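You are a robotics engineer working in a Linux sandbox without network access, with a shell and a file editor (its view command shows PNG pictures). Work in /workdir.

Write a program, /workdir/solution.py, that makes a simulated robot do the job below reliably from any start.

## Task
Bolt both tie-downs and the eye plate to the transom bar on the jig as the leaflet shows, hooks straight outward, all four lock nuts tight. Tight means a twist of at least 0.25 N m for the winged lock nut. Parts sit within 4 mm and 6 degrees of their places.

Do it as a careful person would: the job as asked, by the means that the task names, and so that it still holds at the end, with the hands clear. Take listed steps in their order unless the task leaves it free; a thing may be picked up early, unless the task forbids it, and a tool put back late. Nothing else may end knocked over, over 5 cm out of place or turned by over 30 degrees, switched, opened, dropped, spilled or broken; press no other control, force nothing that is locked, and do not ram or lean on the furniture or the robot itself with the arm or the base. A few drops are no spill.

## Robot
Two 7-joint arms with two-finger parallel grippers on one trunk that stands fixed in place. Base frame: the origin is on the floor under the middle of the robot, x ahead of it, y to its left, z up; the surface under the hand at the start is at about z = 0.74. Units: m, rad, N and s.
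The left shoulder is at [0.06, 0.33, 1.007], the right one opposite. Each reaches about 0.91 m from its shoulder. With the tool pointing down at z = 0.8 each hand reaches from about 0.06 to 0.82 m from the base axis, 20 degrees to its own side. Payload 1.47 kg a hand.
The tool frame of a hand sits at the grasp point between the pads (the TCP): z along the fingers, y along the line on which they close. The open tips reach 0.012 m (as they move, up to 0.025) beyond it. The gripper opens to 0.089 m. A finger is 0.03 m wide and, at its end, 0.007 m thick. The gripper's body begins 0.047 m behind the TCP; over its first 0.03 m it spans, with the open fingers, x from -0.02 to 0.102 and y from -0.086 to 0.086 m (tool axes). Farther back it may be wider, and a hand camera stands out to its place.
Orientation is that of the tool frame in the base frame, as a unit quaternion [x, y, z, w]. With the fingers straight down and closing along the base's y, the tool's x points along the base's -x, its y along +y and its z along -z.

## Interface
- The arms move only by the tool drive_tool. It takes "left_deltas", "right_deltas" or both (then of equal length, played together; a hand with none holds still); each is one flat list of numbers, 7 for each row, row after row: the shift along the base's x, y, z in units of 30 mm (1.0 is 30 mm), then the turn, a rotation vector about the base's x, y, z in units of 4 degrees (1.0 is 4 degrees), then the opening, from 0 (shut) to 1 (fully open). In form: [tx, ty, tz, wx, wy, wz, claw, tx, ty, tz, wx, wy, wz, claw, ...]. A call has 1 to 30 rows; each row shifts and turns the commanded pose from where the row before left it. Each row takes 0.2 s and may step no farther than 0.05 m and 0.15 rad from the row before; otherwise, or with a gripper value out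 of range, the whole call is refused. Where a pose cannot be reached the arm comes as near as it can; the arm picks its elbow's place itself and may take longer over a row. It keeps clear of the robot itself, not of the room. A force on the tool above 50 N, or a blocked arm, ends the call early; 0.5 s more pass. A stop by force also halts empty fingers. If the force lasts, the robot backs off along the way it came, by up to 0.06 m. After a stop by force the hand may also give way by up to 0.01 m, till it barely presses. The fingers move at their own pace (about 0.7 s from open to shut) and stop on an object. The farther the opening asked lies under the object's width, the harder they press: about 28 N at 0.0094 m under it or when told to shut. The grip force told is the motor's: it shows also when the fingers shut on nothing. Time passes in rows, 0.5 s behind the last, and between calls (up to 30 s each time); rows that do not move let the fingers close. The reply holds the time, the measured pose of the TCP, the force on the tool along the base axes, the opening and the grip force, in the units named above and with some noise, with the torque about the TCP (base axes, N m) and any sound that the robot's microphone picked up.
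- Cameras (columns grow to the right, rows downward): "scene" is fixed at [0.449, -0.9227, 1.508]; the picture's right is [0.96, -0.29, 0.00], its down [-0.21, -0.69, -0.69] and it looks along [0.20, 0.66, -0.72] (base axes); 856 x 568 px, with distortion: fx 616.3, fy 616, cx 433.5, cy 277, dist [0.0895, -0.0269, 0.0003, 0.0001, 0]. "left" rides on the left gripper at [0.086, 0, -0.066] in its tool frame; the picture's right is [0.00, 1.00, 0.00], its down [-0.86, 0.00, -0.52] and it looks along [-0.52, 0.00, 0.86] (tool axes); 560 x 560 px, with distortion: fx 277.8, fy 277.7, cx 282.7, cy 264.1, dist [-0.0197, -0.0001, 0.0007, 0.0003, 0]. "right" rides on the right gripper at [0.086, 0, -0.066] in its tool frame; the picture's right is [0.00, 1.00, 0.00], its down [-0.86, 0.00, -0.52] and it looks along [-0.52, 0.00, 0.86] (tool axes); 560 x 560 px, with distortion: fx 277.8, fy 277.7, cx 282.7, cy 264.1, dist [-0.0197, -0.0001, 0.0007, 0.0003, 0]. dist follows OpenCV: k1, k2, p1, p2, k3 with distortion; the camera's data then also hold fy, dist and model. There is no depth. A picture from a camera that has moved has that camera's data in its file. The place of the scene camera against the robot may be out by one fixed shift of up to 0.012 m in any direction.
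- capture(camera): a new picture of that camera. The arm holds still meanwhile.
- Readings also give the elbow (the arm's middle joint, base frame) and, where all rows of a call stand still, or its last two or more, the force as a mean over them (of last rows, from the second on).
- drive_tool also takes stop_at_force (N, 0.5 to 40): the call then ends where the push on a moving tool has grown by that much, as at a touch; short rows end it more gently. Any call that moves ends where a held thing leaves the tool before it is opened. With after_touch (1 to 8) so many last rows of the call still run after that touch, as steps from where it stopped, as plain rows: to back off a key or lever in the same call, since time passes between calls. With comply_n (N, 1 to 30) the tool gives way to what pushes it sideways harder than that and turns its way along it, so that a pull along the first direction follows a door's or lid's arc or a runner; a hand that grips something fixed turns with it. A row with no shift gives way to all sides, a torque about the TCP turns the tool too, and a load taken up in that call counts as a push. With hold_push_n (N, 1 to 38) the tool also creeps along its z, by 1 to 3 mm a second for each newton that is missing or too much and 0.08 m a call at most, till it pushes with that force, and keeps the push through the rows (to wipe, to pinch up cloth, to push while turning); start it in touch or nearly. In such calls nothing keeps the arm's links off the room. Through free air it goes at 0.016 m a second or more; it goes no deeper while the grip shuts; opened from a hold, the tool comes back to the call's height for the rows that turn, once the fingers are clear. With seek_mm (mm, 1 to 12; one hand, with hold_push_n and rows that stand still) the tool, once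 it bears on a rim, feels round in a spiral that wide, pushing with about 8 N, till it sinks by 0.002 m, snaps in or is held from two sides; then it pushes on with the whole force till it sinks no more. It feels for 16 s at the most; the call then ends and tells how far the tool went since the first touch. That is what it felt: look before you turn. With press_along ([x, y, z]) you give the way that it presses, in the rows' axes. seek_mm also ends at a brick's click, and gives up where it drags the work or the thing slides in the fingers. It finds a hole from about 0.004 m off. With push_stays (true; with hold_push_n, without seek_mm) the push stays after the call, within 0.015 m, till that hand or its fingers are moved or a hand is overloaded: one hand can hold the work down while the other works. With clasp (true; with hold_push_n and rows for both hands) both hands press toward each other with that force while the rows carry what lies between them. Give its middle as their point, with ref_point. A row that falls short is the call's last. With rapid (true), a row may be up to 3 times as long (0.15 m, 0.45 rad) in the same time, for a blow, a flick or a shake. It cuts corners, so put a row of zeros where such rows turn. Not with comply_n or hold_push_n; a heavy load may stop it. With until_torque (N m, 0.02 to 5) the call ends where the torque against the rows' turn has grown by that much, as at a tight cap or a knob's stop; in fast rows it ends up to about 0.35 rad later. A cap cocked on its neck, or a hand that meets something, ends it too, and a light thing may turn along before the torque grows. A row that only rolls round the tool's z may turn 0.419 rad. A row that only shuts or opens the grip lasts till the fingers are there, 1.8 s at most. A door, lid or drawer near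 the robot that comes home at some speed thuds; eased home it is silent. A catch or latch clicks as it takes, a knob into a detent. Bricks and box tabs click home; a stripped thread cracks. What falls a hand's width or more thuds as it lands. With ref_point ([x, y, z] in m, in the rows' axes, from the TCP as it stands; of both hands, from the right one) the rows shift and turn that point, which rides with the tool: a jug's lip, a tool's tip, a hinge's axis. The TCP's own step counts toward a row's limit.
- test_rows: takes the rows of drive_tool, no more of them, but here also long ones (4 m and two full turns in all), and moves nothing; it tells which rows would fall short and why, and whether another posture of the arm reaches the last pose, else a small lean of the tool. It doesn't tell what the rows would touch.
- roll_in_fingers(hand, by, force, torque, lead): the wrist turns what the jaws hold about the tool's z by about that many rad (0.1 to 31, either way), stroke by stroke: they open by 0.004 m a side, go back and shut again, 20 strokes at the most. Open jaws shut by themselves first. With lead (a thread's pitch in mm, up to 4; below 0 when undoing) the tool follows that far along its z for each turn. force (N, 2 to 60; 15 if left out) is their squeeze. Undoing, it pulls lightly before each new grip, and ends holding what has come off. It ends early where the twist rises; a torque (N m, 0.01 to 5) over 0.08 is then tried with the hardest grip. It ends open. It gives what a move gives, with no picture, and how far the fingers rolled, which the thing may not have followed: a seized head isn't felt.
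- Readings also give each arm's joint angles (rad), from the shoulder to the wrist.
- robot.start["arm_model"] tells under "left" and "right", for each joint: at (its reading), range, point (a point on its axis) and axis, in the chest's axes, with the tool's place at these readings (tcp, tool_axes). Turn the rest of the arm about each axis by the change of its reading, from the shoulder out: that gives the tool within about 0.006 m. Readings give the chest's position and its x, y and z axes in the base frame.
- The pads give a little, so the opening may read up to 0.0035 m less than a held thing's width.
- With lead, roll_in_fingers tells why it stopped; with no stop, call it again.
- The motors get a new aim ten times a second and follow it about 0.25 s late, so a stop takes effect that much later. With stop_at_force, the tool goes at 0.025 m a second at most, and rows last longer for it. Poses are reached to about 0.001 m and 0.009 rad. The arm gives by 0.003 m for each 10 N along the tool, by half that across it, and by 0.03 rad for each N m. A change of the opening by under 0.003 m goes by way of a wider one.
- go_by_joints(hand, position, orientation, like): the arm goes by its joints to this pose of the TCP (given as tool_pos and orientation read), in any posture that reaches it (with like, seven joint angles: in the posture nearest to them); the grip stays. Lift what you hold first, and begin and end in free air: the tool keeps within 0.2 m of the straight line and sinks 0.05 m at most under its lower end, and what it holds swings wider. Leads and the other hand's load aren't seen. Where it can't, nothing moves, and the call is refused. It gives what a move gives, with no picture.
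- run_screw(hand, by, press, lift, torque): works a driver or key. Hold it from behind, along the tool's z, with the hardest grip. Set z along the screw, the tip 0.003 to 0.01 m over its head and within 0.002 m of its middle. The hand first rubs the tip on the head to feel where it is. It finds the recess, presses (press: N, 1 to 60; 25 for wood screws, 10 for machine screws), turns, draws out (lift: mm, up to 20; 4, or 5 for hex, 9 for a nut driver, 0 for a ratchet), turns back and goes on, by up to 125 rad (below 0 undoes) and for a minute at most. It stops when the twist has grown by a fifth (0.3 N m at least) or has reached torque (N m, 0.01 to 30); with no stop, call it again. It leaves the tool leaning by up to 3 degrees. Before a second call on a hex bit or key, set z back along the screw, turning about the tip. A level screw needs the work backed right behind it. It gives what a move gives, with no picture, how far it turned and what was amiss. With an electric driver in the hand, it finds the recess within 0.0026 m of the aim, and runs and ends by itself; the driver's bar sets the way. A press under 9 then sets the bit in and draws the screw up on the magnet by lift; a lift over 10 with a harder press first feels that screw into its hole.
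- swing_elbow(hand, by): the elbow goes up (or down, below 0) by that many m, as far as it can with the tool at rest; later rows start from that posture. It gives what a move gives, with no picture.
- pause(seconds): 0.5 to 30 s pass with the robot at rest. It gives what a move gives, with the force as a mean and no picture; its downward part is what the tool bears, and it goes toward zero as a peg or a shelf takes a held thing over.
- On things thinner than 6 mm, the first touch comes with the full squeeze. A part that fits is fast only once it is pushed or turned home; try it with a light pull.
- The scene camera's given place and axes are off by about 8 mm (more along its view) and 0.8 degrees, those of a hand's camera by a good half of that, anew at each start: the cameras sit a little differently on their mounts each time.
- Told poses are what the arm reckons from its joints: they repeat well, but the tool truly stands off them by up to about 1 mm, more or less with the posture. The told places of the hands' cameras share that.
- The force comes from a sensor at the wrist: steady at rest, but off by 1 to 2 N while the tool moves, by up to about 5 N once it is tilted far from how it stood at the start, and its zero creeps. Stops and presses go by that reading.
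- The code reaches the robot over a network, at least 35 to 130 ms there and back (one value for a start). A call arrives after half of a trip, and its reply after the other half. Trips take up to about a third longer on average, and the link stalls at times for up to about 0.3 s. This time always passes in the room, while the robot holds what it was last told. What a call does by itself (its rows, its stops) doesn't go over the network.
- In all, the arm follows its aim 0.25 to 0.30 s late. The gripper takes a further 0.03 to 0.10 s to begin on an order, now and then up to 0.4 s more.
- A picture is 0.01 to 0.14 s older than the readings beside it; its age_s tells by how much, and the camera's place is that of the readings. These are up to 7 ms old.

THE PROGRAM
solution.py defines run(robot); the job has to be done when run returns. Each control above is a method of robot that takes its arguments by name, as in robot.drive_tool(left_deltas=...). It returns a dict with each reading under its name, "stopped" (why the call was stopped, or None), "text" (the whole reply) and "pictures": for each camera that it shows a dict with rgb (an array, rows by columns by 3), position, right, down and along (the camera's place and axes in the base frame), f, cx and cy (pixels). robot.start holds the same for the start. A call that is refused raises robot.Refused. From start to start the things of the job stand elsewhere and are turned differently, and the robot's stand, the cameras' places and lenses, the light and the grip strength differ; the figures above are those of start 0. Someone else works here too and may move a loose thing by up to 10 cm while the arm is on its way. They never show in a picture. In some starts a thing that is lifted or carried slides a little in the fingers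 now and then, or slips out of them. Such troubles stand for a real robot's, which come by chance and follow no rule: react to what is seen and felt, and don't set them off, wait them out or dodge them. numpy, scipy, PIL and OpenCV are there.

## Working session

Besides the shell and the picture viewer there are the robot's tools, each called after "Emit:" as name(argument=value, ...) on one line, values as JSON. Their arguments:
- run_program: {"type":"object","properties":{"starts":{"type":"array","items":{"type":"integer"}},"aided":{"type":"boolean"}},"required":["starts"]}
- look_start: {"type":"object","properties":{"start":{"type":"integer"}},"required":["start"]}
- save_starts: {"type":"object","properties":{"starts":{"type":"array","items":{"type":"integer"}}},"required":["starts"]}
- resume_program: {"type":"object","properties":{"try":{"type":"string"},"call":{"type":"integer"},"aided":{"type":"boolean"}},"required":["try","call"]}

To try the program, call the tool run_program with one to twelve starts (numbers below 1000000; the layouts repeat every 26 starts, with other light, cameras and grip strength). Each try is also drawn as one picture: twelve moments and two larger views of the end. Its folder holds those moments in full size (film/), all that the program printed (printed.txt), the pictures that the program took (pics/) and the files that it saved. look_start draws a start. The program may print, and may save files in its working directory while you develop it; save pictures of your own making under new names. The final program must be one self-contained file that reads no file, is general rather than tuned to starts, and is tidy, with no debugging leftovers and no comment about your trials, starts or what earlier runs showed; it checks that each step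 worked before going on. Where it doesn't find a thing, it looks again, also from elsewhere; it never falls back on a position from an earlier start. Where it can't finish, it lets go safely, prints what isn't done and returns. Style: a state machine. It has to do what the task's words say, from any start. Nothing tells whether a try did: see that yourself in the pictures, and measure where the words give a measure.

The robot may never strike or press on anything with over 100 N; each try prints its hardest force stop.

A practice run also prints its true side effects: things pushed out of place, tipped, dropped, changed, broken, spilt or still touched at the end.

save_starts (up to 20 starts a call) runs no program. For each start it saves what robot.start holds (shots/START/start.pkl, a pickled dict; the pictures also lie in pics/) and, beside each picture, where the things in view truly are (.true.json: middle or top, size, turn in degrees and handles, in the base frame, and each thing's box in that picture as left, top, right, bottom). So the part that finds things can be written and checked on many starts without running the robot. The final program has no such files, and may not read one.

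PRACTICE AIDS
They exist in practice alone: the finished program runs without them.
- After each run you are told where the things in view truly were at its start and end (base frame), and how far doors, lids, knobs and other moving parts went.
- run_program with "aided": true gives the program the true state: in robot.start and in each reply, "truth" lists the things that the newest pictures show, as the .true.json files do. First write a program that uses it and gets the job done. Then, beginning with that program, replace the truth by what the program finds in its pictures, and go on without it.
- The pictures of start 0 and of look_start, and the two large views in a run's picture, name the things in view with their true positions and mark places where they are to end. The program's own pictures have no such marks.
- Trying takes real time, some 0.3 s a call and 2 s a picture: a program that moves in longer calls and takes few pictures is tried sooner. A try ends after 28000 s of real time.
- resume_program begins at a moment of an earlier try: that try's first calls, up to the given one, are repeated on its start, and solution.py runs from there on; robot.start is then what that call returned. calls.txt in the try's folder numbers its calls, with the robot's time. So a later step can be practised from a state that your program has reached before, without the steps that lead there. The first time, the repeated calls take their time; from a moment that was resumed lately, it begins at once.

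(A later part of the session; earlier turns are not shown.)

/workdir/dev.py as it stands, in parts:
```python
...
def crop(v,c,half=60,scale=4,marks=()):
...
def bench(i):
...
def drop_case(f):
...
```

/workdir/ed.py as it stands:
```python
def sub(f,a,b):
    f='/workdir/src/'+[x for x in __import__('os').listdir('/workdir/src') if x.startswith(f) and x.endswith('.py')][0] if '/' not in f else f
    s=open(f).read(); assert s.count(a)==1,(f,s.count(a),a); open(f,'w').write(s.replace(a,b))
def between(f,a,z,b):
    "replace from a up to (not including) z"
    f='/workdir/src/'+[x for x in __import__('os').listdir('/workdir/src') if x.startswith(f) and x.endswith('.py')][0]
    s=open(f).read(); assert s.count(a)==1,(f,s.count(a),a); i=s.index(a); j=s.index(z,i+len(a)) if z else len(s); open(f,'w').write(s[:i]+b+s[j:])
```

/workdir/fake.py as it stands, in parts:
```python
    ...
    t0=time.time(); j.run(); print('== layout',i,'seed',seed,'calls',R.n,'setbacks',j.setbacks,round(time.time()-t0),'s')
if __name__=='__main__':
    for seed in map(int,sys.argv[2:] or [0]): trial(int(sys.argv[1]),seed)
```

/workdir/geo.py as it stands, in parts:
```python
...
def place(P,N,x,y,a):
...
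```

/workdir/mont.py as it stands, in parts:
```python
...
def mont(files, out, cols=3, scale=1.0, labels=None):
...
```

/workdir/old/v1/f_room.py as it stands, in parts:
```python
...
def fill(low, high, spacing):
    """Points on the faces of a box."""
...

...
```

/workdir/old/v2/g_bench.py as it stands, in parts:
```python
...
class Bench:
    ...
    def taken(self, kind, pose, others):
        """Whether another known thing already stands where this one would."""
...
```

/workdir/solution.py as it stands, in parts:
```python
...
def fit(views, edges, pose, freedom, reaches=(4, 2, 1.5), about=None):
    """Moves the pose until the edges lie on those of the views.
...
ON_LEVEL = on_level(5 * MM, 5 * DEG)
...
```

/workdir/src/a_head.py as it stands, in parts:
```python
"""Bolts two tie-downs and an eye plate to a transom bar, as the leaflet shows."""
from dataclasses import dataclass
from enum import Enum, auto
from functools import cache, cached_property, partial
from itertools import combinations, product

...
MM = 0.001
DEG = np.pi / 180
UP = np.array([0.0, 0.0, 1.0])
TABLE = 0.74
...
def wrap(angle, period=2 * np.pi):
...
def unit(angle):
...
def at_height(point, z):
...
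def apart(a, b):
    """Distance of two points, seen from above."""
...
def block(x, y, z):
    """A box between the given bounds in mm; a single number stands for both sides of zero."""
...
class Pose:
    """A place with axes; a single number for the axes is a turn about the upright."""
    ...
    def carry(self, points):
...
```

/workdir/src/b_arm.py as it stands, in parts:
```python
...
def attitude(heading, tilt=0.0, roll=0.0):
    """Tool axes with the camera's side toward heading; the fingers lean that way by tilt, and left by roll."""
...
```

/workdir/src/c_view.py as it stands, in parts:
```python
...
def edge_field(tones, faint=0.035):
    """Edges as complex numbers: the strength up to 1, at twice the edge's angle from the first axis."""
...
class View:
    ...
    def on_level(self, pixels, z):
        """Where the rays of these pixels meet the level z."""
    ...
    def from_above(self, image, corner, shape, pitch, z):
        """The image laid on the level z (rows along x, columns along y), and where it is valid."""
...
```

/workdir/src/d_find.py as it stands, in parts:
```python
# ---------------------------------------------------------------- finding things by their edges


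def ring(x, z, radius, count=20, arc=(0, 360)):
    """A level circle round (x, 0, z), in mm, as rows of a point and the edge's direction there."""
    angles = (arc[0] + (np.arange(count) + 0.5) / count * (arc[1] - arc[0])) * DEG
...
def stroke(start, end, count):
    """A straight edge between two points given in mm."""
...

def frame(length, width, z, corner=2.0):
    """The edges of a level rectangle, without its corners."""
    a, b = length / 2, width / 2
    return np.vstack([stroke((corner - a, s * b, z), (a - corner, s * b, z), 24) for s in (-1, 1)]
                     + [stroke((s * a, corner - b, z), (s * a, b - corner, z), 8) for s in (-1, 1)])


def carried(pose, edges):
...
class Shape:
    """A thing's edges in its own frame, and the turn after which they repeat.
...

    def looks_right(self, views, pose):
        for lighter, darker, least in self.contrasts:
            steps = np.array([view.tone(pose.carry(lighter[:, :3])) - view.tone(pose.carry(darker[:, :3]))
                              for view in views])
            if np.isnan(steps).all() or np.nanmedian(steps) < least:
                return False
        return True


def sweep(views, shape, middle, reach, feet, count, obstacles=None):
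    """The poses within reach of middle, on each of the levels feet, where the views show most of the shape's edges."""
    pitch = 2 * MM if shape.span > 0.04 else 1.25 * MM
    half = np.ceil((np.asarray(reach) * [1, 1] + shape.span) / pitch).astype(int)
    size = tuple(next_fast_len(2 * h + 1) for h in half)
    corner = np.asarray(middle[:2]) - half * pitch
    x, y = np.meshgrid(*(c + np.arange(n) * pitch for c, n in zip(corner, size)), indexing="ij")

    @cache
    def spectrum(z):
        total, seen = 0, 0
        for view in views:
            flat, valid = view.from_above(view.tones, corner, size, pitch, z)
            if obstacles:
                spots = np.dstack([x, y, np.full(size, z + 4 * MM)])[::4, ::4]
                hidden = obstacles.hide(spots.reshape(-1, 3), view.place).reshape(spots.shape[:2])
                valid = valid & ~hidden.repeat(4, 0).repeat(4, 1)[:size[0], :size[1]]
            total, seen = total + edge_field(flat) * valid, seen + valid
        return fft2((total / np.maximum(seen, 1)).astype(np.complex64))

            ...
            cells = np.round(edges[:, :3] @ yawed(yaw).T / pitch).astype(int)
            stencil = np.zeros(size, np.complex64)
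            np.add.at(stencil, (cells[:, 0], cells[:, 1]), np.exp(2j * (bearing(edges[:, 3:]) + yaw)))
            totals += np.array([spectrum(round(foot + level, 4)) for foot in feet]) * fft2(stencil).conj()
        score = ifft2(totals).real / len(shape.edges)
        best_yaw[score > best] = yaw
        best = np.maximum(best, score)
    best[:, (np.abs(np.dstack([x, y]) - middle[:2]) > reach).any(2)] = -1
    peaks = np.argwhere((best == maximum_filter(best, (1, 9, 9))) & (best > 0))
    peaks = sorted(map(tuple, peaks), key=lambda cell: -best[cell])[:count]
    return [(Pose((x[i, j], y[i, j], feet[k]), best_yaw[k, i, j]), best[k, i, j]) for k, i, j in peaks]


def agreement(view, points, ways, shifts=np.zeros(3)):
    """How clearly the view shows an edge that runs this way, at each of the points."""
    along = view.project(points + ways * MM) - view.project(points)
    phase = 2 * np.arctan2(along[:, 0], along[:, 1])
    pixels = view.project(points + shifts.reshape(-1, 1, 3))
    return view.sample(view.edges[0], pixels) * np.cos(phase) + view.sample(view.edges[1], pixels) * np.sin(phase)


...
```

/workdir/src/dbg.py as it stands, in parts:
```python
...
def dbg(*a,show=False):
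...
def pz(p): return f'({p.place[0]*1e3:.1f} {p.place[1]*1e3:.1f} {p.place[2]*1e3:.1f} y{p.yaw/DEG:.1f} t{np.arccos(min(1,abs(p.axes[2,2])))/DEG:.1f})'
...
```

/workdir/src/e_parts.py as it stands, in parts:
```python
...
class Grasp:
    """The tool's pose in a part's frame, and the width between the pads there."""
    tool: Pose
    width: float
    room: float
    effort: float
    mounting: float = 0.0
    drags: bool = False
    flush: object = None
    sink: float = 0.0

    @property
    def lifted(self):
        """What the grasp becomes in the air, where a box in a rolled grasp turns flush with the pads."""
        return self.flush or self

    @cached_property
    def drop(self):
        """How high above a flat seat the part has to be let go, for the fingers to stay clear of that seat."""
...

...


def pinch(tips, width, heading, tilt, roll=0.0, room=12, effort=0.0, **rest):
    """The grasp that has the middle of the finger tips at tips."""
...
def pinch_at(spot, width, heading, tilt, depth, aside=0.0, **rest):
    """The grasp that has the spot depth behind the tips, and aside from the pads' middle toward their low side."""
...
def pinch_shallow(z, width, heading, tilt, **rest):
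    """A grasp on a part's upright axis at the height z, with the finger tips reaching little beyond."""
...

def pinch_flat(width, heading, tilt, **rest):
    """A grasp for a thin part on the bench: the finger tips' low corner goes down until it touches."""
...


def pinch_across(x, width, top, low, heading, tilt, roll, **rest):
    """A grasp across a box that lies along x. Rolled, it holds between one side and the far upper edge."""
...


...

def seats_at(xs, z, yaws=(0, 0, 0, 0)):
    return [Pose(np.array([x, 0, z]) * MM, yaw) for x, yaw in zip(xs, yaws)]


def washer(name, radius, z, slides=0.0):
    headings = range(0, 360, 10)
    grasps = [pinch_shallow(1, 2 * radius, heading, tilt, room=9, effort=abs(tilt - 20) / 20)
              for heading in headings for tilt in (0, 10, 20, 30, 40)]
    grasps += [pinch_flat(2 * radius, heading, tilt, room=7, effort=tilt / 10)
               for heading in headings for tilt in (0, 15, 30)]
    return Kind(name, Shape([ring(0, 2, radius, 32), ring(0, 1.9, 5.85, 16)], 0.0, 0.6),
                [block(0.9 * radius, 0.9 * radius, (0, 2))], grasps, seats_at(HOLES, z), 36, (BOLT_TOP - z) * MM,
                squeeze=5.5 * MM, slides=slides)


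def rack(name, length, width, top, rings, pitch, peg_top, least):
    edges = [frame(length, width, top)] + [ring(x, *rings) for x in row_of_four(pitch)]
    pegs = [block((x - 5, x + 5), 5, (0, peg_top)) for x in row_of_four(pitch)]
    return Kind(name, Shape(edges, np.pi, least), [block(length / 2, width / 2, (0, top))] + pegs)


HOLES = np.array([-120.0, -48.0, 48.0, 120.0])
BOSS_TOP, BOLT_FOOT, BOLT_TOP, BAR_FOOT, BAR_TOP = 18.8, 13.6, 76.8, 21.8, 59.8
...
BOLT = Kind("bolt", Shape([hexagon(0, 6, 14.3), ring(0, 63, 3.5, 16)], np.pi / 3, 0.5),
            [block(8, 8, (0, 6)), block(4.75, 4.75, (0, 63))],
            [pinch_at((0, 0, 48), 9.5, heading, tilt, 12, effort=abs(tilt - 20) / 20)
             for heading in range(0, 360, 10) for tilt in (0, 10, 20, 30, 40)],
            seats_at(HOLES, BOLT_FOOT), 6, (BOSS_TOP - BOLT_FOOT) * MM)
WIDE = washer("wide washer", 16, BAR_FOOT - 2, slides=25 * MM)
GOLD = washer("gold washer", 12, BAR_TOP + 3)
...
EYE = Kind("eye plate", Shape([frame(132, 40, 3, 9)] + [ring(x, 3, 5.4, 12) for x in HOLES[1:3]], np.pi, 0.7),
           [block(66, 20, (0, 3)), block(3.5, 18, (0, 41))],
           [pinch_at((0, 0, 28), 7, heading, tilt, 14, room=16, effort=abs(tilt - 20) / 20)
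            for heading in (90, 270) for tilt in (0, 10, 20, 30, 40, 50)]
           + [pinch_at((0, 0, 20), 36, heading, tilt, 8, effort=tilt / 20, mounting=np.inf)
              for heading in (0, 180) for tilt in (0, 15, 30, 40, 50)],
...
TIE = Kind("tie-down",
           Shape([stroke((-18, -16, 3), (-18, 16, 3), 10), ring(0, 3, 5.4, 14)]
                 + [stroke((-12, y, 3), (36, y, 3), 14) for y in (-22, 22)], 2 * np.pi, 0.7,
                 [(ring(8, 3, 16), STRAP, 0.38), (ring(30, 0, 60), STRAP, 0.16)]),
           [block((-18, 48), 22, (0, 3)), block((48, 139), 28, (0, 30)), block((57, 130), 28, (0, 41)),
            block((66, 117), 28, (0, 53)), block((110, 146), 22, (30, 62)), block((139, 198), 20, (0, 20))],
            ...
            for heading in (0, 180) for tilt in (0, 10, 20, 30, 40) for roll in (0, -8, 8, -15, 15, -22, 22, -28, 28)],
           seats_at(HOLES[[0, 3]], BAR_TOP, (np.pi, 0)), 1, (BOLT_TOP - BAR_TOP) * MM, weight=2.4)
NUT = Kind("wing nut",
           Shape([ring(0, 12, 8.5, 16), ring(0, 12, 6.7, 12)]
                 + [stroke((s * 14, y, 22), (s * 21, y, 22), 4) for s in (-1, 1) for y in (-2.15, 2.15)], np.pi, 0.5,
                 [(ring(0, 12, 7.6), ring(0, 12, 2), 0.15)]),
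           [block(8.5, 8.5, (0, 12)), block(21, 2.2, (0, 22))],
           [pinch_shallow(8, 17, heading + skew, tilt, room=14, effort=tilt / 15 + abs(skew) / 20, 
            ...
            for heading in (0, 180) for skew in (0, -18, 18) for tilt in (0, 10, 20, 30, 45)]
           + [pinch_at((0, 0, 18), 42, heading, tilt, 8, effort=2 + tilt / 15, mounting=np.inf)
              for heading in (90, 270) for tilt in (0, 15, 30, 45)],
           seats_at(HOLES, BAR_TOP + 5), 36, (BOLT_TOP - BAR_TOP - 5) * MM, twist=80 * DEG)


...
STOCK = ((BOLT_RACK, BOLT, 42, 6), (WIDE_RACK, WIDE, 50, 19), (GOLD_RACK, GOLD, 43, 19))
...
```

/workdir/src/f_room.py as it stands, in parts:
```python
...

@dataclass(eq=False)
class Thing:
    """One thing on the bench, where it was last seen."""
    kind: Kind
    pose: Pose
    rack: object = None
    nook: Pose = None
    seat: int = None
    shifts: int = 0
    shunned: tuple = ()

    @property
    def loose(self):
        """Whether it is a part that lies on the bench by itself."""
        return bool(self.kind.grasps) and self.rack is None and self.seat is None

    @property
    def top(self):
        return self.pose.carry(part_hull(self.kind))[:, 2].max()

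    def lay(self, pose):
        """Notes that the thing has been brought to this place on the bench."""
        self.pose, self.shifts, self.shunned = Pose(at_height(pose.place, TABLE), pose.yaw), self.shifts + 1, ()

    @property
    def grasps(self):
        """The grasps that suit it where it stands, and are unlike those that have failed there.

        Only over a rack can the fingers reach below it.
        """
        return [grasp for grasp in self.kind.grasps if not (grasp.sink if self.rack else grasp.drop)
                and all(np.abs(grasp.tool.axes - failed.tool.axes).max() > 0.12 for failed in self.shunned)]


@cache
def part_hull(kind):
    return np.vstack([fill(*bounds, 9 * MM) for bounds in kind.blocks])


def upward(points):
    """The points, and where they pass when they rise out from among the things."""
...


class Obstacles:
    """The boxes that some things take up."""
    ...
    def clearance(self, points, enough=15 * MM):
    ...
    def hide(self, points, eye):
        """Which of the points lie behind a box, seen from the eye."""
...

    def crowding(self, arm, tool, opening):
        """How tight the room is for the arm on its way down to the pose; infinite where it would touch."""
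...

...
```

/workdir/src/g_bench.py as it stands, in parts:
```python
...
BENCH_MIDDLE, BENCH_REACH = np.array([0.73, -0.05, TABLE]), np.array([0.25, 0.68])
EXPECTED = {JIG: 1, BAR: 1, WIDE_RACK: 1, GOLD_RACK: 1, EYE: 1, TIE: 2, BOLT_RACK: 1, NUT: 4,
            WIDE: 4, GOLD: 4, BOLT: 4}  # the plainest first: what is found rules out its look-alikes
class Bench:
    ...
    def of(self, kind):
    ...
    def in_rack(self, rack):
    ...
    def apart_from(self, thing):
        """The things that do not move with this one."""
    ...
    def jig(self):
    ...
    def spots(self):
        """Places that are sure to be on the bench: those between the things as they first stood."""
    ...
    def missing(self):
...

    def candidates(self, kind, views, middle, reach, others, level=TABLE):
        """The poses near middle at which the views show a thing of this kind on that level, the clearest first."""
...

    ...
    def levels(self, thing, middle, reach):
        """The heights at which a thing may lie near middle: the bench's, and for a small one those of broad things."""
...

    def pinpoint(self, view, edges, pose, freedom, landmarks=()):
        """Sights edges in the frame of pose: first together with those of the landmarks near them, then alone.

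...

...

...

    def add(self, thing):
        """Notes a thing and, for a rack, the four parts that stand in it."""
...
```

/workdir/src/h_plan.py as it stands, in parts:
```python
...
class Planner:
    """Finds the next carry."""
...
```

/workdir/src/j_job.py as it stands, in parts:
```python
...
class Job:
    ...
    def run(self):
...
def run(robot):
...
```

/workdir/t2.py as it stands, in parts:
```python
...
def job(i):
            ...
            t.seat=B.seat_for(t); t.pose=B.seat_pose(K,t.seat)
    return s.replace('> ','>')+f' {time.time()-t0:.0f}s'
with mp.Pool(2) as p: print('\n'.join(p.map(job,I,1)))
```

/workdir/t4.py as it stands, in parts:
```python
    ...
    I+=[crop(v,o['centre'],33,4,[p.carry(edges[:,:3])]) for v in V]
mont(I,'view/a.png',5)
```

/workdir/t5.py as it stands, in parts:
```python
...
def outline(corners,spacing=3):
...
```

```bash
cd /workdir; export OMP_NUM_THREADS=1; cp -r src old/v3b; cat > e1.py <<'E'
from ed import *
sub('a_','from dataclasses import dataclass','from dataclasses import dataclass, replace')
# ---- shapes
sub('d_','''def frame(length''','''def outline(corners):
    return np.vstack([stroke(a, b, round(np.linalg.norm(np.subtract(a, b)) / 3)) for a, b in zip(corners, corners[1:])])


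def frame(length''')
sub('d_','''    def looks_right(''','''    def laid(self, pose):
        """The shape at a pose that is not upright, with its edges sorted onto a few levels."""
        edges = carried(pose, self.edges)
        edges[:, 2] = np.round(edges[:, 2] / LAYER) * LAYER
        return Shape([edges], 2 * np.pi, self.least)

    def looks_right(''')
sub('d_','''by their edges

''','''by their edges

LAYER = 3 * MM

''')
# ---- parts
sub('e_','''    sink: float = 0.0
''','''    sink: float = 0.0
    squeeze: float = 0.02
''')
between('e_','def pinch_flat(','def pinch_across(','''def pinch_low(spot, width, heading, tilt, **rest):
    """A grasp with the finger tips' low corner just under the spot; near the level below, it goes down to a touch."""
    axes, rising = attitude(heading * DEG, tilt * DEG), np.sign(tilt)
    low = max(1.2, spot[2] - 7)
    behind = max(0.3 / np.tan(abs(tilt) * DEG), (spot[2] - low) * np.tan((45 - abs(tilt)) * DEG))
    tips = at_height(spot, low) + rising * (15 * axes[:, 0] - behind * unit(heading * DEG))
    return pinch(tips, width, heading, tilt, sink=3.5 * MM * (low < 2), **rest)


''')
between('e_','''@dataclass(eq=False)
class Kind:''','def seats_at','''@dataclass(eq=False)
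class Posture:
    """A way to lie on something level: the thing's pose over that level, how it then looks and how it may be taken."""
    pose: Pose
    shape: Shape
    grasps: list


@dataclass(eq=False)
class Kind:
    """A sort of thing: how it looks, what room it takes, how it may be held and where it belongs on the jig.

    Let go at a lean under steady, it comes to stand upright.
    """
    name: str
    shape: Shape
    blocks: list
    grasps: list = ()
    seats: list = ()
    turns: int = 1
    entry: float = 0.0
    weight: float = 0.0
    twist: float = 0.0
    slides: float = 0.0
    steady: float = 20 * DEG

    def __post_init__(self):
        self.hull = np.vstack([fill(*bounds, 9 * MM) for bounds in self.blocks])
        self.upright = Posture(Pose((0, 0, 0)), self.shape, self.grasps)
        self.postures = [self.upright]

    def may_lie(self, shape, leans, waist=None):
        """Adds postures: turns about z, x and y in degrees. The waist's height and width tell where to take it then."""
        for angles in leans:
            axes = Rotation.from_euler("zxy", angles, degrees=True).as_matrix()
            pose = Pose(-at_height((self.hull @ axes.T).mean(0), (self.hull @ axes[2]).min()), axes)
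            grasps = [grasp for grasp in self.grasps if not grasp.flush and axes[2] @ grasp.tool.axes[:, 2] < -0.6]
            if waist:
                spot, width = pose.carry(waist[0] * MM * UP) / MM, waist[1]
                grasps = [pinch_low(spot, width, heading + 90 * bool(angles[1]), tilt, room=14, squeeze=8 * MM)
                          for heading in (0, 180) for tilt in (-30, -20, -10, 10, 20, 30, 40, 50)]
                grasps = [replace(grasp, tool=pose.inverse @ grasp.tool) for grasp in grasps]
            self.postures.append(Posture(pose, shape, grasps))


''')
between('e_','def washer(','def rack(','''def washer(name, radius, z, slides=0.0):
    headings = range(0, 360, 10)
    grasps = [pinch_shallow(1, 2 * radius, heading, tilt, room=9, effort=abs(tilt - 20) / 20, squeeze=5.5 * MM)
              for heading in headings for tilt in (0, 10, 20, 30, 40)]
    grasps += [pinch_low((0, 0, 1), 2 * radius, heading, tilt, room=7, effort=abs(tilt - 20) / 10, squeeze=4.5 * MM)
               for heading in headings for tilt in (10, 20, 35)]
    kind = Kind(name, Shape([ring(0, 2, radius, 32), ring(0, 1.9, 5.85, 16)], 0.0, 0.6),
                [block(0.9 * radius, 0.9 * radius, (0, 2))], grasps, seats_at(HOLES, z), 36, (BOLT_TOP - z) * MM,
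                slides=slides, steady=45 * DEG)
    kind.may_lie(kind.shape, [(0, 0, lean) for lean in (20, 40, 60, 78)], (1, 2 * radius))
    return kind


''')
sub('e_','''            seats_at(HOLES, BOLT_FOOT), 6, (BOSS_TOP - BOLT_FOOT) * MM)
''','''            seats_at(HOLES, BOLT_FOOT), 6, (BOSS_TOP - BOLT_FOOT) * MM, steady=8 * DEG)
SHANK = np.vstack([stroke((-3, y, 9), (-3, y, 39), 8) for y in (-1.2, 0, 1.2)])
BOLT.may_lie(Shape([stroke((-2, y, 9), (-2, y, 40), 9) for y in (-3.3, 3.3)]
                   + [stroke((-2, y, 44), (-2, y, 58), 3) for y in (-4.4, 4.4)]
                   + [ring(0, *band, (135, 225)) for band in ((0, 7.5, 6), (6, 7.5, 4), (41.5, 4.75, 4))], 0, 0.45,
                   [(SHANK, stroke((0, y, 12), (0, y, 39), 8), 0.1) for y in (-8, 8)]
                   + [(SHANK, stroke((-3, 0, 45), (-3, 0, 59), 8), 0.2),
                      (stroke((-7, -3, 3), (-7, 3, 3), 5), stroke((0, -4, -8), (0, 4, -8), 5), 0.0)]),
             [(0, 0, lean) for lean in (82, 93, 104)], (36, 9.5))
''')
sub('e_','''STRAP = ''','''EYE.may_lie(EYE.shape, [(0, 0, 10), (0, 0, 24), (0, 20, 0)])
STRAP = ''')
sub('e_','''(BOLT_TOP - BAR_TOP) * MM, weight=2.4)
''','''(BOLT_TOP - BAR_TOP) * MM, weight=2.4)
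TIE.may_lie(TIE.shape, [(0, 0, -9), (0, 0, 9), (0, -15, 0), (0, 15, 0)])
''')
sub('e_','block(21, 2.2, (0, 22))','block(23, 2.2, (7, 22))')
sub('e_','pinch_at((0, 0, 18), 42,','pinch_at((0, 0, 18), 46,')
sub('e_','''twist=80 * DEG)
''','''twist=80 * DEG, steady=25 * DEG)
WINGS = [outline([(s * x, 2.15, z) for x, z in ((9, 2), (19.7, 6.7), (23.5, 13.5), (21.5, 21.6), (15.5, 21.6), (9, 11))])
         for s in (-1, 1)]
NUT_FOOT = [ring(0, 0, 8.5, 16), ring(0, 0, 4.7, 10)]
NUT.may_lie(Shape(WINGS + [ring(0, z, 8.5, 6, (30, 150)) for z in (0, 12)], 0, 0.45),
            [(-16, 90, 0), (16, 90, 0)], (14, 46))
NUT.may_lie(Shape(WINGS + NUT_FOOT, 0, 0.45), [(0, 123, 0)], (14, 46))
NUT.may_lie(Shape(NUT_FOOT + [stroke((s * 11, y, 3), (s * 20, y, 7), 4) for s in (-1, 1) for y in (-2.15, 2.15)], 0, 0.55),
            [(0, 180, 0)], (14, 46))
''')
E
python3 e1.py; sed -i 's/part_hull(\([a-z.]*\))/\1.hull/g' src/*.py; grep -n "\.hull" src/f_room.py | head
```

```text
22:        return self.pose.carry(self.kind.hull)[:, 2].max()
39:def kind.hull:
82:        hull = arm.hull(tool, opening)
```

```bash
cd /workdir; export OMP_NUM_THREADS=1; cat > e1.py <<'E'
from ed import *
sub('e_','''            pose = Pose(-at_height((self.hull @ axes.T).mean(0), (self.hull @ axes[2]).min()), axes)''',
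'''            pose = Pose(-at_height(axes @ shape.edges[:, :3].mean(0), (self.hull @ axes[2]).min()), axes)''')
sub('d_','''        """The shape at a pose that is not upright, with its edges sorted onto a few levels."""
''','''        """The shape at a pose over a level; leaning, it has its edges sorted into layers."""
        if pose.axes[2, 2] == 1:
            return self
''')
sub('d_','feet, count, obstacles=None):','feet, obstacles):')
sub('d_','''    """The poses within reach of middle, on each of the levels feet, where the views show most of the shape's edges."""''',
'''    """The poses within reach of middle, on any of the levels feet, where the views show the shape, with scores."""''')
between('d_','''        total, seen = 0, 0
''','''        return fft2((total''','''        total, seen, spots = 0, 0, np.dstack([x, y, np.full(size, z + 4 * MM)])[::4, ::4]
        for view in views:
            flat, valid = view.from_above(view.tones, corner, size, pitch, z)
            hidden = obstacles.hide(spots.reshape(-1, 3), view.place).reshape(spots.shape[:2])
            valid = valid & ~hidden.repeat(4, 0).repeat(4, 1)[:size[0], :size[1]]
            total, seen = total + edge_field(flat) * valid, seen + valid
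''')
between('d_','''    peaks = np.argwhere(''','''

def agreement''','''    peaks = np.argwhere((best == maximum_filter(best, (1, 9, 9))) & (best > shape.least))
    return [(best[k, i, j], Pose((x[i, j], y[i, j], feet[k]), best_yaw[k, i, j])) for k, i, j in peaks]
''')
between('f_','''@dataclass(eq=False)
class Thing:''','def upward','''@dataclass(eq=False)
class Thing:
    """One thing on the bench, where it was last seen. Its doubts are places at which taking it has failed."""
    kind: Kind
    pose: Pose
    rack: object = None
    nook: Pose = None
    seat: int = None
    shifts: int = 0
    shunned: tuple = ()
    doubts: tuple = ()

    def __post_init__(self):
        self.posture = self.kind.upright

    @property
    def loose(self):
        """Whether it is a part that lies on the bench by itself."""
        return bool(self.kind.grasps) and self.rack is None and self.seat is None

    @property
    def fallen(self):
        return self.posture is not self.kind.upright

    @property
    def hull(self):
        return self.pose.carry(self.kind.hull)

    def lay(self, pose):
        """Notes that the thing has been brought to this place on the bench."""
        self.pose, self.posture = Pose(at_height(pose.place, TABLE), pose.yaw), self.kind.upright
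        self.shifts, self.shunned = self.shifts + 1, ()

    @property
    def grasps(self):
        """The grasps that suit it where it stands, and are unlike those that have failed there.

        Only over a rack can the fingers reach below an upright thing.
        """
        return [grasp for grasp in self.posture.grasps if (self.fallen or not (grasp.sink if self.rack else grasp.drop))
                and all(np.abs(grasp.tool.axes - failed.tool.axes).max() > 0.12 for failed in self.shunned)]


''')
sub('f_','''    def crowding(self''','''    def levels(self, middle, reach):
        """The heights near middle at which something may come to rest: the bench's and those of broad, low boxes."""
        tops = (self.middles + self.extents)[:, 2]
        near = (np.abs(self.middles - middle) < self.extents + reach)[:, :2].all(1)
        return sorted({TABLE, *tops[near & (self.halves[:, :2].min(1) > 0.0125) & (tops < TABLE + 0.064)].round(3)})

    def crowding(self''')
between('g_','''    def candidates(self''','''    def pinpoint(''','''    def candidates(self, kind, posture, views, middle, reach, others, feet=(TABLE,)):
        """Where near middle the views show a thing in this posture, on one of the levels feet: (score, pose)."""
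        obstacles, shape = Obstacles(others), posture.shape
        for score, level in sweep(views, shape.laid(posture.pose), middle, reach, feet, obstacles):
            pose = level @ posture.pose
            spot = at_height(pose.carry(kind.blocks[0].mean(0) if posture is kind.upright else kind.hull.mean(0)),
                             level.place[2])[None]
            borne = level.place[2] == TABLE or obstacles.clearance(spot) < MM
            free = (obstacles.clearance(spot + 5 * MM * UP) > (4 if posture is kind.upright else 1) * MM
                    and obstacles.clearance(pose.carry(shape.edges[:, :3])) > -3 * MM)
            if borne and free and shape.looks_right(views, pose):
                dbg("  candidate", kind.name, pz(pose), score)  #D
                yield score, pose

    def take_stock(self, views):
        """Adds the things that the views show and that are still missing. A rack's parts come with the rack."""
        racked = [kind for rack_kind, kind, _, _ in STOCK if not self.of(rack_kind)]
        for kind in [kind for kind in self.missing() if kind not in racked]:
            for _, pose in self.candidates(kind, kind.upright, views, BENCH_MIDDLE, BENCH_REACH, self.things):
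                self.add(Thing(kind, fit(views, kind.shape.edges, pose, ON_LEVEL)[0]))
                if len(self.of(kind)) == EXPECTED[kind]:
                    break

    def find_again(self, thing, views, middle, reach, postures):
        """Looks for a thing in its rack, then near middle in any of the postures. A rack takes its parts along."""
        kind = thing.kind
        if thing.rack:
            self.find_again(thing.rack, views, thing.rack.pose.place, 0.12, thing.rack.kind.postures)
            pose, support = fit(views, kind.shape.top, thing.rack.pose @ thing.nook, on_level(2 * MM))
            dbg("  nook", pz(pose), support)  #D
            if support > 0.5:
                thing.pose = pose
                return True
        others = self.apart_from(thing)
        feet = Obstacles([other for other in others if other.kind.shape.span > kind.shape.span > 0]).levels(middle, reach)
        found = [(score - 0.04 * sum(apart(pose.place, place) < 0.012 for place in thing.doubts), pose, posture)
                 for posture in postures
                 for score, pose in islice(self.candidates(kind, posture, views, middle, reach, others, feet), 3)]
        found = [(score, pose, posture) for score, pose, posture in found if score > posture.shape.least]
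        if not found:
            return False
        _, pose, thing.posture = max(found, key=lambda candidate: candidate[0])
        if kind.shape.period and not thing.fallen:
            pose = Pose(pose.place, thing.pose.yaw + wrap(pose.yaw - thing.pose.yaw, kind.shape.period))
        pose = fit(views, thing.posture.shape.edges, pose, ON_LEVEL, about=pose @ thing.posture.pose.inverse)[0]
        dbg("found", kind.name, pz(thing.pose), pz(pose), _)  #D
        for part in self.in_rack(thing):
            part.pose = pose @ part.nook
        thing.pose, thing.rack = pose, None
        return True

    def review(self, views):
        """Follows the things that somebody may have moved."""
        for thing in self.things:
            if thing.loose and not thing.fallen or self.in_rack(thing):
                self.find_again(thing, views, thing.pose.place, 0.12, [thing.posture])

''')
sub('d_','''    return [(best[k, i, j], Pose((x[i, j], y[i, j], feet[k]), best_yaw[k, i, j])) for k, i, j in peaks]''',
'''    peaks = sorted(map(tuple, peaks), key=lambda cell: -best[cell])
    return [(best[k, i, j], Pose((x[i, j], y[i, j], feet[k]), best_yaw[k, i, j])) for k, i, j in peaks]''')
sub('a_','combinations, product','combinations, islice, product')
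E
python3 e1.py; grep -n "\.top\b" src/[f-j]_*.py | grep -v "self.top\|shape.top\|obstacles.top"; grep -n "hull" src/g_bench.py src/h_plan.py
```

```text
src/j_job.py:176:        return tool + max(0.035, self.thing.top + 0.014 - self.arm.hull(tool)[:, 2].min()) * UP
src/j_job.py:276:        top = max(self.thing.top, TABLE + BOLT_TOP * MM if self.plan.seat is not None else 0)
src/g_bench.py:57:        corners = np.vstack([thing.pose.carry(thing.kind.hull)[:, :2] for thing in self.things])
src/g_bench.py:70:            spot = at_height(pose.carry(kind.blocks[0].mean(0) if posture is kind.upright else kind.hull.mean(0)),
src/h_plan.py:81:        hull = thing.kind.hull
src/h_plan.py:82:        middle, foot = at_height(hull.mean(0), 0), hull[hull[:, 2] == 0]
src/h_plan.py:133:            rest, hull = [one for one in others if one is not other], other.pose.carry(other.kind.hull)
src/h_plan.py:135:            if plan.cost > 8 and Obstacles([thing]).clearance(hull, 0.1) < 0.1:
src/h_plan.py:137:            gap = Obstacles([seated]).clearance(hull, 0.25)
```

```bash
cd /workdir; export OMP_NUM_THREADS=1; cat > e1.py <<'E'
from ed import *
between('g_','''            pose = level @ posture.pose
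''','''            if borne and free and''','''            pose, spot = level @ posture.pose, level.place[None]
            borne = level.place[2] == TABLE or obstacles.clearance(spot) < MM
            free = (obstacles.clearance(spot + 4 * MM * UP) > 2.5 * MM
                    and obstacles.clearance(pose.carry(shape.edges[:, :3])) > -3 * MM)
''')
sub('g_','def candidates(self, kind, posture,','def candidates(self, posture,')
sub('g_','dbg("  candidate", kind.name, pz(pose), score)','dbg("  candidate", pz(pose), score)')
sub('g_','self.candidates(kind, kind.upright,','self.candidates(kind.upright,')
sub('g_','self.candidates(kind, posture,','self.candidates(posture,')
sub('g_','thing.pose.carry(thing.kind.hull)[:, :2]','thing.hull[:, :2]')
sub('g_','> kind.shape.span > 0]','> kind.shape.span]')
sub('h_','other.pose.carry(other.kind.hull)','other.hull')
sub('j_','self.thing.top + 0.014','self.thing.hull[:, 2].max() + 0.014')
sub('j_','max(self.thing.top,','max(self.thing.hull[:, 2].max(),')
E
python3 e1.py
cat > t5.py <<'E'
from dev import *
import multiprocessing as mp
def one(f):
    o,kind,B,V=drop_case(f); views=[V[i] for i in(0,1,3,4)]; t0=time.time()
    B.things+=[Thing(kind,Pose(p-kind.hull.mean(0))) for k,p in o['prev'] if k==o['kind'] and kind in (WIDE,GOLD)]
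    prev=[p for k,p in o['prev'] if k==o['kind']]
    feet=Obstacles([x for x in B.things if x.kind.shape.span>kind.shape.span]).levels(o['at'],.14)
    cen=lambda p:p.carry([0,0,kind.blocks[-1][1,2]/2])
    out=sorted([(s,n,p) for n,P in enumerate(kind.postures) for s,p in islice(B.candidates(P,views,o['at'],.14,B.things,feet),6) if all(apart(cen(p),q)>.016 for q in prev)],key=lambda c:-c[0])
    s=f'{o["name"]} t{o["tilt"]:.0f}'; I=[]
    good=[r for r in out if apart(cen(r[2]),o['centre'])<.009]; bad=[r for r in out if all(r is not g for g in good)]
    alt=[r for r in good[1:] if r[2].axes[:,2]@good[0][2].axes[:,2]<.9]
    for tag,r in zip(('OK','alt','F'),(good,alt,bad)):
        for a,n,p in r[:1]:
            P=kind.postures[n]; p=fit(views,P.shape.edges,p,ON_LEVEL,about=p@P.pose.inverse)[0]; c=cen(p)
            s+=f' | {tag} {a:.2f} p{n}'+(f' {np.round((o["centre"]-c)*1e3).astype(int)}' if tag=='OK' else '')
            if tag=='F' or tag=='OK' and 'all' in sys.argv:
                im=crop(V[0],c,33,3,[p.carry(P.shape.edges[:,:3])])[:200,:200].copy(); cv2.putText(im,f'{o["name"]} {tag} {a:.2f} p{n}',(2,14),0,.5,(0,255,255),1); I.append(im)
    return s+f' {time.time()-t0:.0f}s',I
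if __name__=='__main__':
    with mp.Pool(2) as P: Rr=P.map(one,[f for f in sorted(glob.glob('drops/*')) if any(k in f for k in sys.argv[1:])],1)
    for s,_ in Rr: print(s.replace('[ ','[').replace('  ',' '))
    I=[i for _,I in Rr for i in I]
    if I: mont(I,'view/a.png',8)
E
time python3 t5.py bolt wing
```

```text
30.0 t123 | OK 0.65 p3 [0 0 2] 31s
30.1 t0 | OK 0.84 p0 [-1 -2 -1] | alt 0.55 p4 32s
30.2 t0 | OK 0.73 p0 [1 2 -1] 33s
30.3 t0 | OK 0.78 p0 [0 0 -1] 29s
31.0 t99 | OK 0.57 p2 [0 1 -3] | F 0.46 p3 30s
31.1 t82 | OK 0.62 p1 [0 1 -1] 24s
31.2 t0 20s
31.3 t93 | OK 0.69 p2 [1 -3 -1] 19s
31.4 t0 | OK 0.74 p0 [0 -1 1] 19s
31.5 t90 | OK 0.58 p1 [-6 -4 -5] | F 0.46 p1 24s
31.6 t0 | OK 0.78 p0 [1 0 1] | F 0.52 p2 28s
33.0 t90 | OK 0.51 p1 [2 3 -1] | alt 0.47 p2 32s
33.1 t0 | OK 0.71 p0 [0 0 -1] 17s
33.2 t0 | OK 0.81 p0 [-1 1 -1] 25s
34.0 t93 | OK 0.65 p2 [-1 -1 -1] 27s
34.1 t0 22s
34.2 t104 | OK 0.59 p3 [2 -2 0] 22s
34.3 t93 | OK 0.62 p2 [-1 -2 -1] 22s
34.4 t0 | OK 0.81 p0 [0 0 1] 28s
34.5 t90 | OK 0.72 p1 [4 1 1] | F 0.45 p1 30s
34.6 t90 | OK 0.72 p2 [0 3 -1] 36s
34.7 t180 | OK 0.85 p4 [-3 -3 -1] 25s
53.0 t0 | OK 0.78 p0 [1 -1 -1] 27s
53.1 t123 | F 0.50 p1 33s
53.2 t0 | OK 0.88 p0 [-1 0 -1] 33s
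53.3 t0 | OK 0.80 p0 [0 -1 -1] | alt 0.58 p4 25s
65.0 t0 | OK 0.52 p0 [-2 0 0] 26s
65.1 t84 | OK 0.61 p2 [1 -2 3] 26s
65.2 t0 | OK 0.56 p0 [0 0 -4] 30s
65.3 t94 | OK 0.55 p2 [4 0 -1] 30s
65.4 t0 | OK 0.73 p0 [1 1 1] 26s
65.5 t90 | OK 0.70 p1 [2 1 -1] 36s
65.6 t90 | OK 0.73 p1 [0 4 1] | F 0.47 p1 30s
65.7 t123 | OK 0.48 p3 [2 2 2] 26s
real	7m46.474s
user	13m59.407s
sys	1m10.891s
```

View /workdir/view/a.png

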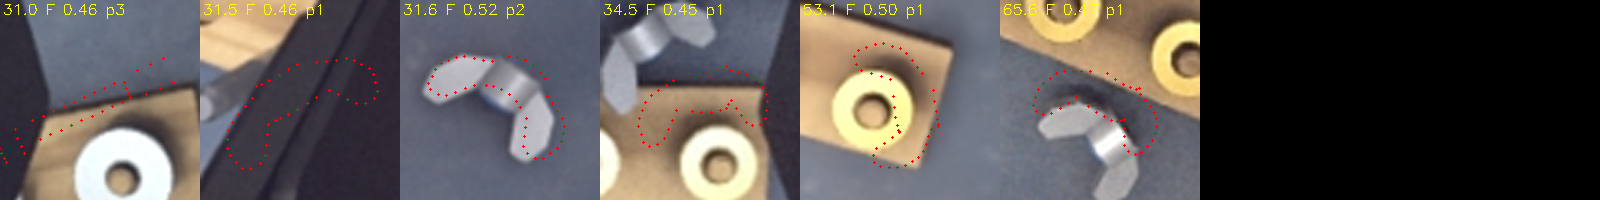

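```bash
cd /workdir; export OMP_NUM_THREADS=1
python3 - <<'E' 2>&1 | head -24
import cProfile,pstats,t5
cProfile.run('t5.one("drops/53.1_wing.pkl")','p.out'); pstats.Stats('p.out').sort_stats('tottime').print_stats(8)
E
```

```text
Thu Dec 24 03:50:31 2026    p.out

         248306 function calls (248211 primitive calls) in 30.117 seconds

   Ordered by: internal time
   List reduced from 382 to 8 due to restriction <8>

   ncalls  tottime  percall  cumtime  percall filename:lineno(function)
      800   10.219    0.013   10.219    0.013 {built-in method numpy._core._multiarray_umath.c_einsum}
     7041    9.698    0.001    9.698    0.001 {method 'reduce' of 'numpy.ufunc' objects}
      400    2.528    0.006   21.885    0.055 /workdir/src/f_room.py:77(hide)
     1790    1.447    0.001    1.447    0.001 {built-in method scipy.fft._pocketfft.pypocketfft.c2c}
     2662    1.143    0.000    1.297    0.000 /workdir/src/c_view.py:32(project)
        5    1.081    0.216   29.938    5.988 /workdir/src/d_find.py:66(sweep)
      400    0.809    0.002    2.194    0.005 /workdir/src/c_view.py:9(edge_field)
```

```bash
cd /workdir; export OMP_NUM_THREADS=1; cat > e1.py <<'E'
from ed import *
between('f_','''    def gaps(self''','''    def levels(''','''    def near(self, points, margin):
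        """The boxes that come within the margin of the points' bounds: middle, half size and axes of each."""
        near = ((self.middles + self.extents + margin > points.min(0, initial=np.inf))
                & (self.middles - self.extents - margin < points.max(0, initial=-np.inf))).all(1)
        return zip(self.middles[near, :, None], self.halves[near, :, None], self.axes[near])

    def gaps(self, points, enough):
        """How far each point keeps from the boxes, up to what is enough; below zero inside one."""
        points = np.ascontiguousarray(points.T)
        least = np.full(points.shape[1], enough)
        for middle, half, axes in self.near(points.T, enough):
            beyond = np.abs(axes.T @ (points - middle)) - half
            least = np.minimum(least, np.sqrt((np.maximum(beyond, 0) ** 2).sum(0)) + np.minimum(beyond.max(0), 0))
        return least

    def clearance(self, points, enough=15 * MM):
        return self.gaps(points[points[:, 2] < self.top + enough], enough).min(initial=enough)

    def hide(self, points, eye):
        """Which of the points lie behind a box, seen from the eye."""
        hidden = np.zeros(len(points), bool)
        for middle, half, axes in self.near(np.vstack([points, eye]), 0.0):
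            starts, ways = axes.T @ (points.T - middle), axes.T @ (eye - points).T + 1e-9
            first, second = (-half - starts) / ways, (half - starts) / ways
            hidden |= np.maximum(first, second).min(0) > np.maximum(np.minimum(first, second).max(0), 0.005)
        return hidden

''')
E
python3 e1.py; cat > t.py <<'E'
from dev import *
I=[]
for f in ('53.1_wing','65.7_wing','33.0_wing','31.5_wing'):
    o,kind,B,V=drop_case(f'drops/{f}.pkl'); views=[V[i] for i in(0,1,3,4)]; O=Obstacles(B.things); t0=time.time(); R=[]
    for n,P in enumerate(kind.postures):
        sh=P.shape.laid(P.pose); sh=Shape([sh.edges],sh.period,0.2)
        R+=[(s,n,p@P.pose) for s,p in sweep(views,sh,o['centre'],.02,[TABLE,TABLE+.006],O)[:1]]
    print(f,[(round(s,2),n,pz(p)) for s,n,p in R],time.time()-t0)
    s,n,p=max(R,key=lambda r:r[0])
    I+=[crop(v,o['centre'],33,4,[p.carry(kind.postures[n].shape.edges[:,:3])]) for v in V]
mont(I,'view/a.png',5)
E
python3 t.py
```

```text
53.1_wing [(np.float64(0.33), 0, '(657.2 -243.8 746.0 y90.0 t0.0)'), (np.float64(0.32), 1, '(660.9 -222.5 756.5 y-88.8 t90.0)'), (np.float64(0.32), 2, '(660.9 -222.0 756.5 y-88.8 t90.0)'), (np.float64(0.32), 3, '(658.7 -235.6 759.8 y-106.2 t57.0)'), (np.float64(0.23), 4, '(651.0 -227.5 762.0 y72.0 t0.0)')] 0.27257633209228516
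65.7_wing [(np.float64(0.31), 0, '(549.2 -269.5 740.0 y151.9 t0.0)'), (np.float64(0.43), 1, '(566.2 -259.7 750.5 y-14.8 t90.0)'), (np.float64(0.43), 2, '(565.9 -257.5 750.5 y-9.9 t90.0)'), (np.float64(0.47), 3, '(564.1 -259.2 753.8 y-9.2 t57.0)'), (np.float64(0.23), 4, '(566.8 -264.5 762.0 y174.0 t0.0)')] 0.25365638732910156
33.0_wing [(np.float64(0.5), 0, '(598.2 -231.0 740.0 y28.1 t0.0)'), (np.float64(0.49), 1, '(595.8 -236.8 750.5 y133.2 t90.0)'), (np.float64(0.47), 2, '(617.8 -220.3 750.5 y-54.2 t90.0)'), (np.float64(0.34), 3, '(599.9 -230.9 759.8 y18.5 t57.0)'), (np.float64(0.43), 4, '(613.2 -224.8 762.0 y30.0 t0.0)')] 0.26537060737609863
31.5_wing [(np.float64(0.42), 0, '(577.0 -320.4 746.0 y106.9 t0.0)'), (np.float64(0.6), 1, '(572.5 -338.0 756.5 y-147.9 t90.0)'), (np.float64(0.43), 2, '(583.2 -316.4 756.5 y-83.8 t90.0)'), (np.float64(0.33), 3, '(570.2 -335.4 759.8 y-41.5 t57.0)'), (np.float64(0.47), 4, '(570.8 -331.6 768.0 y96.0 t0.0)')] 0.23282432556152344
```

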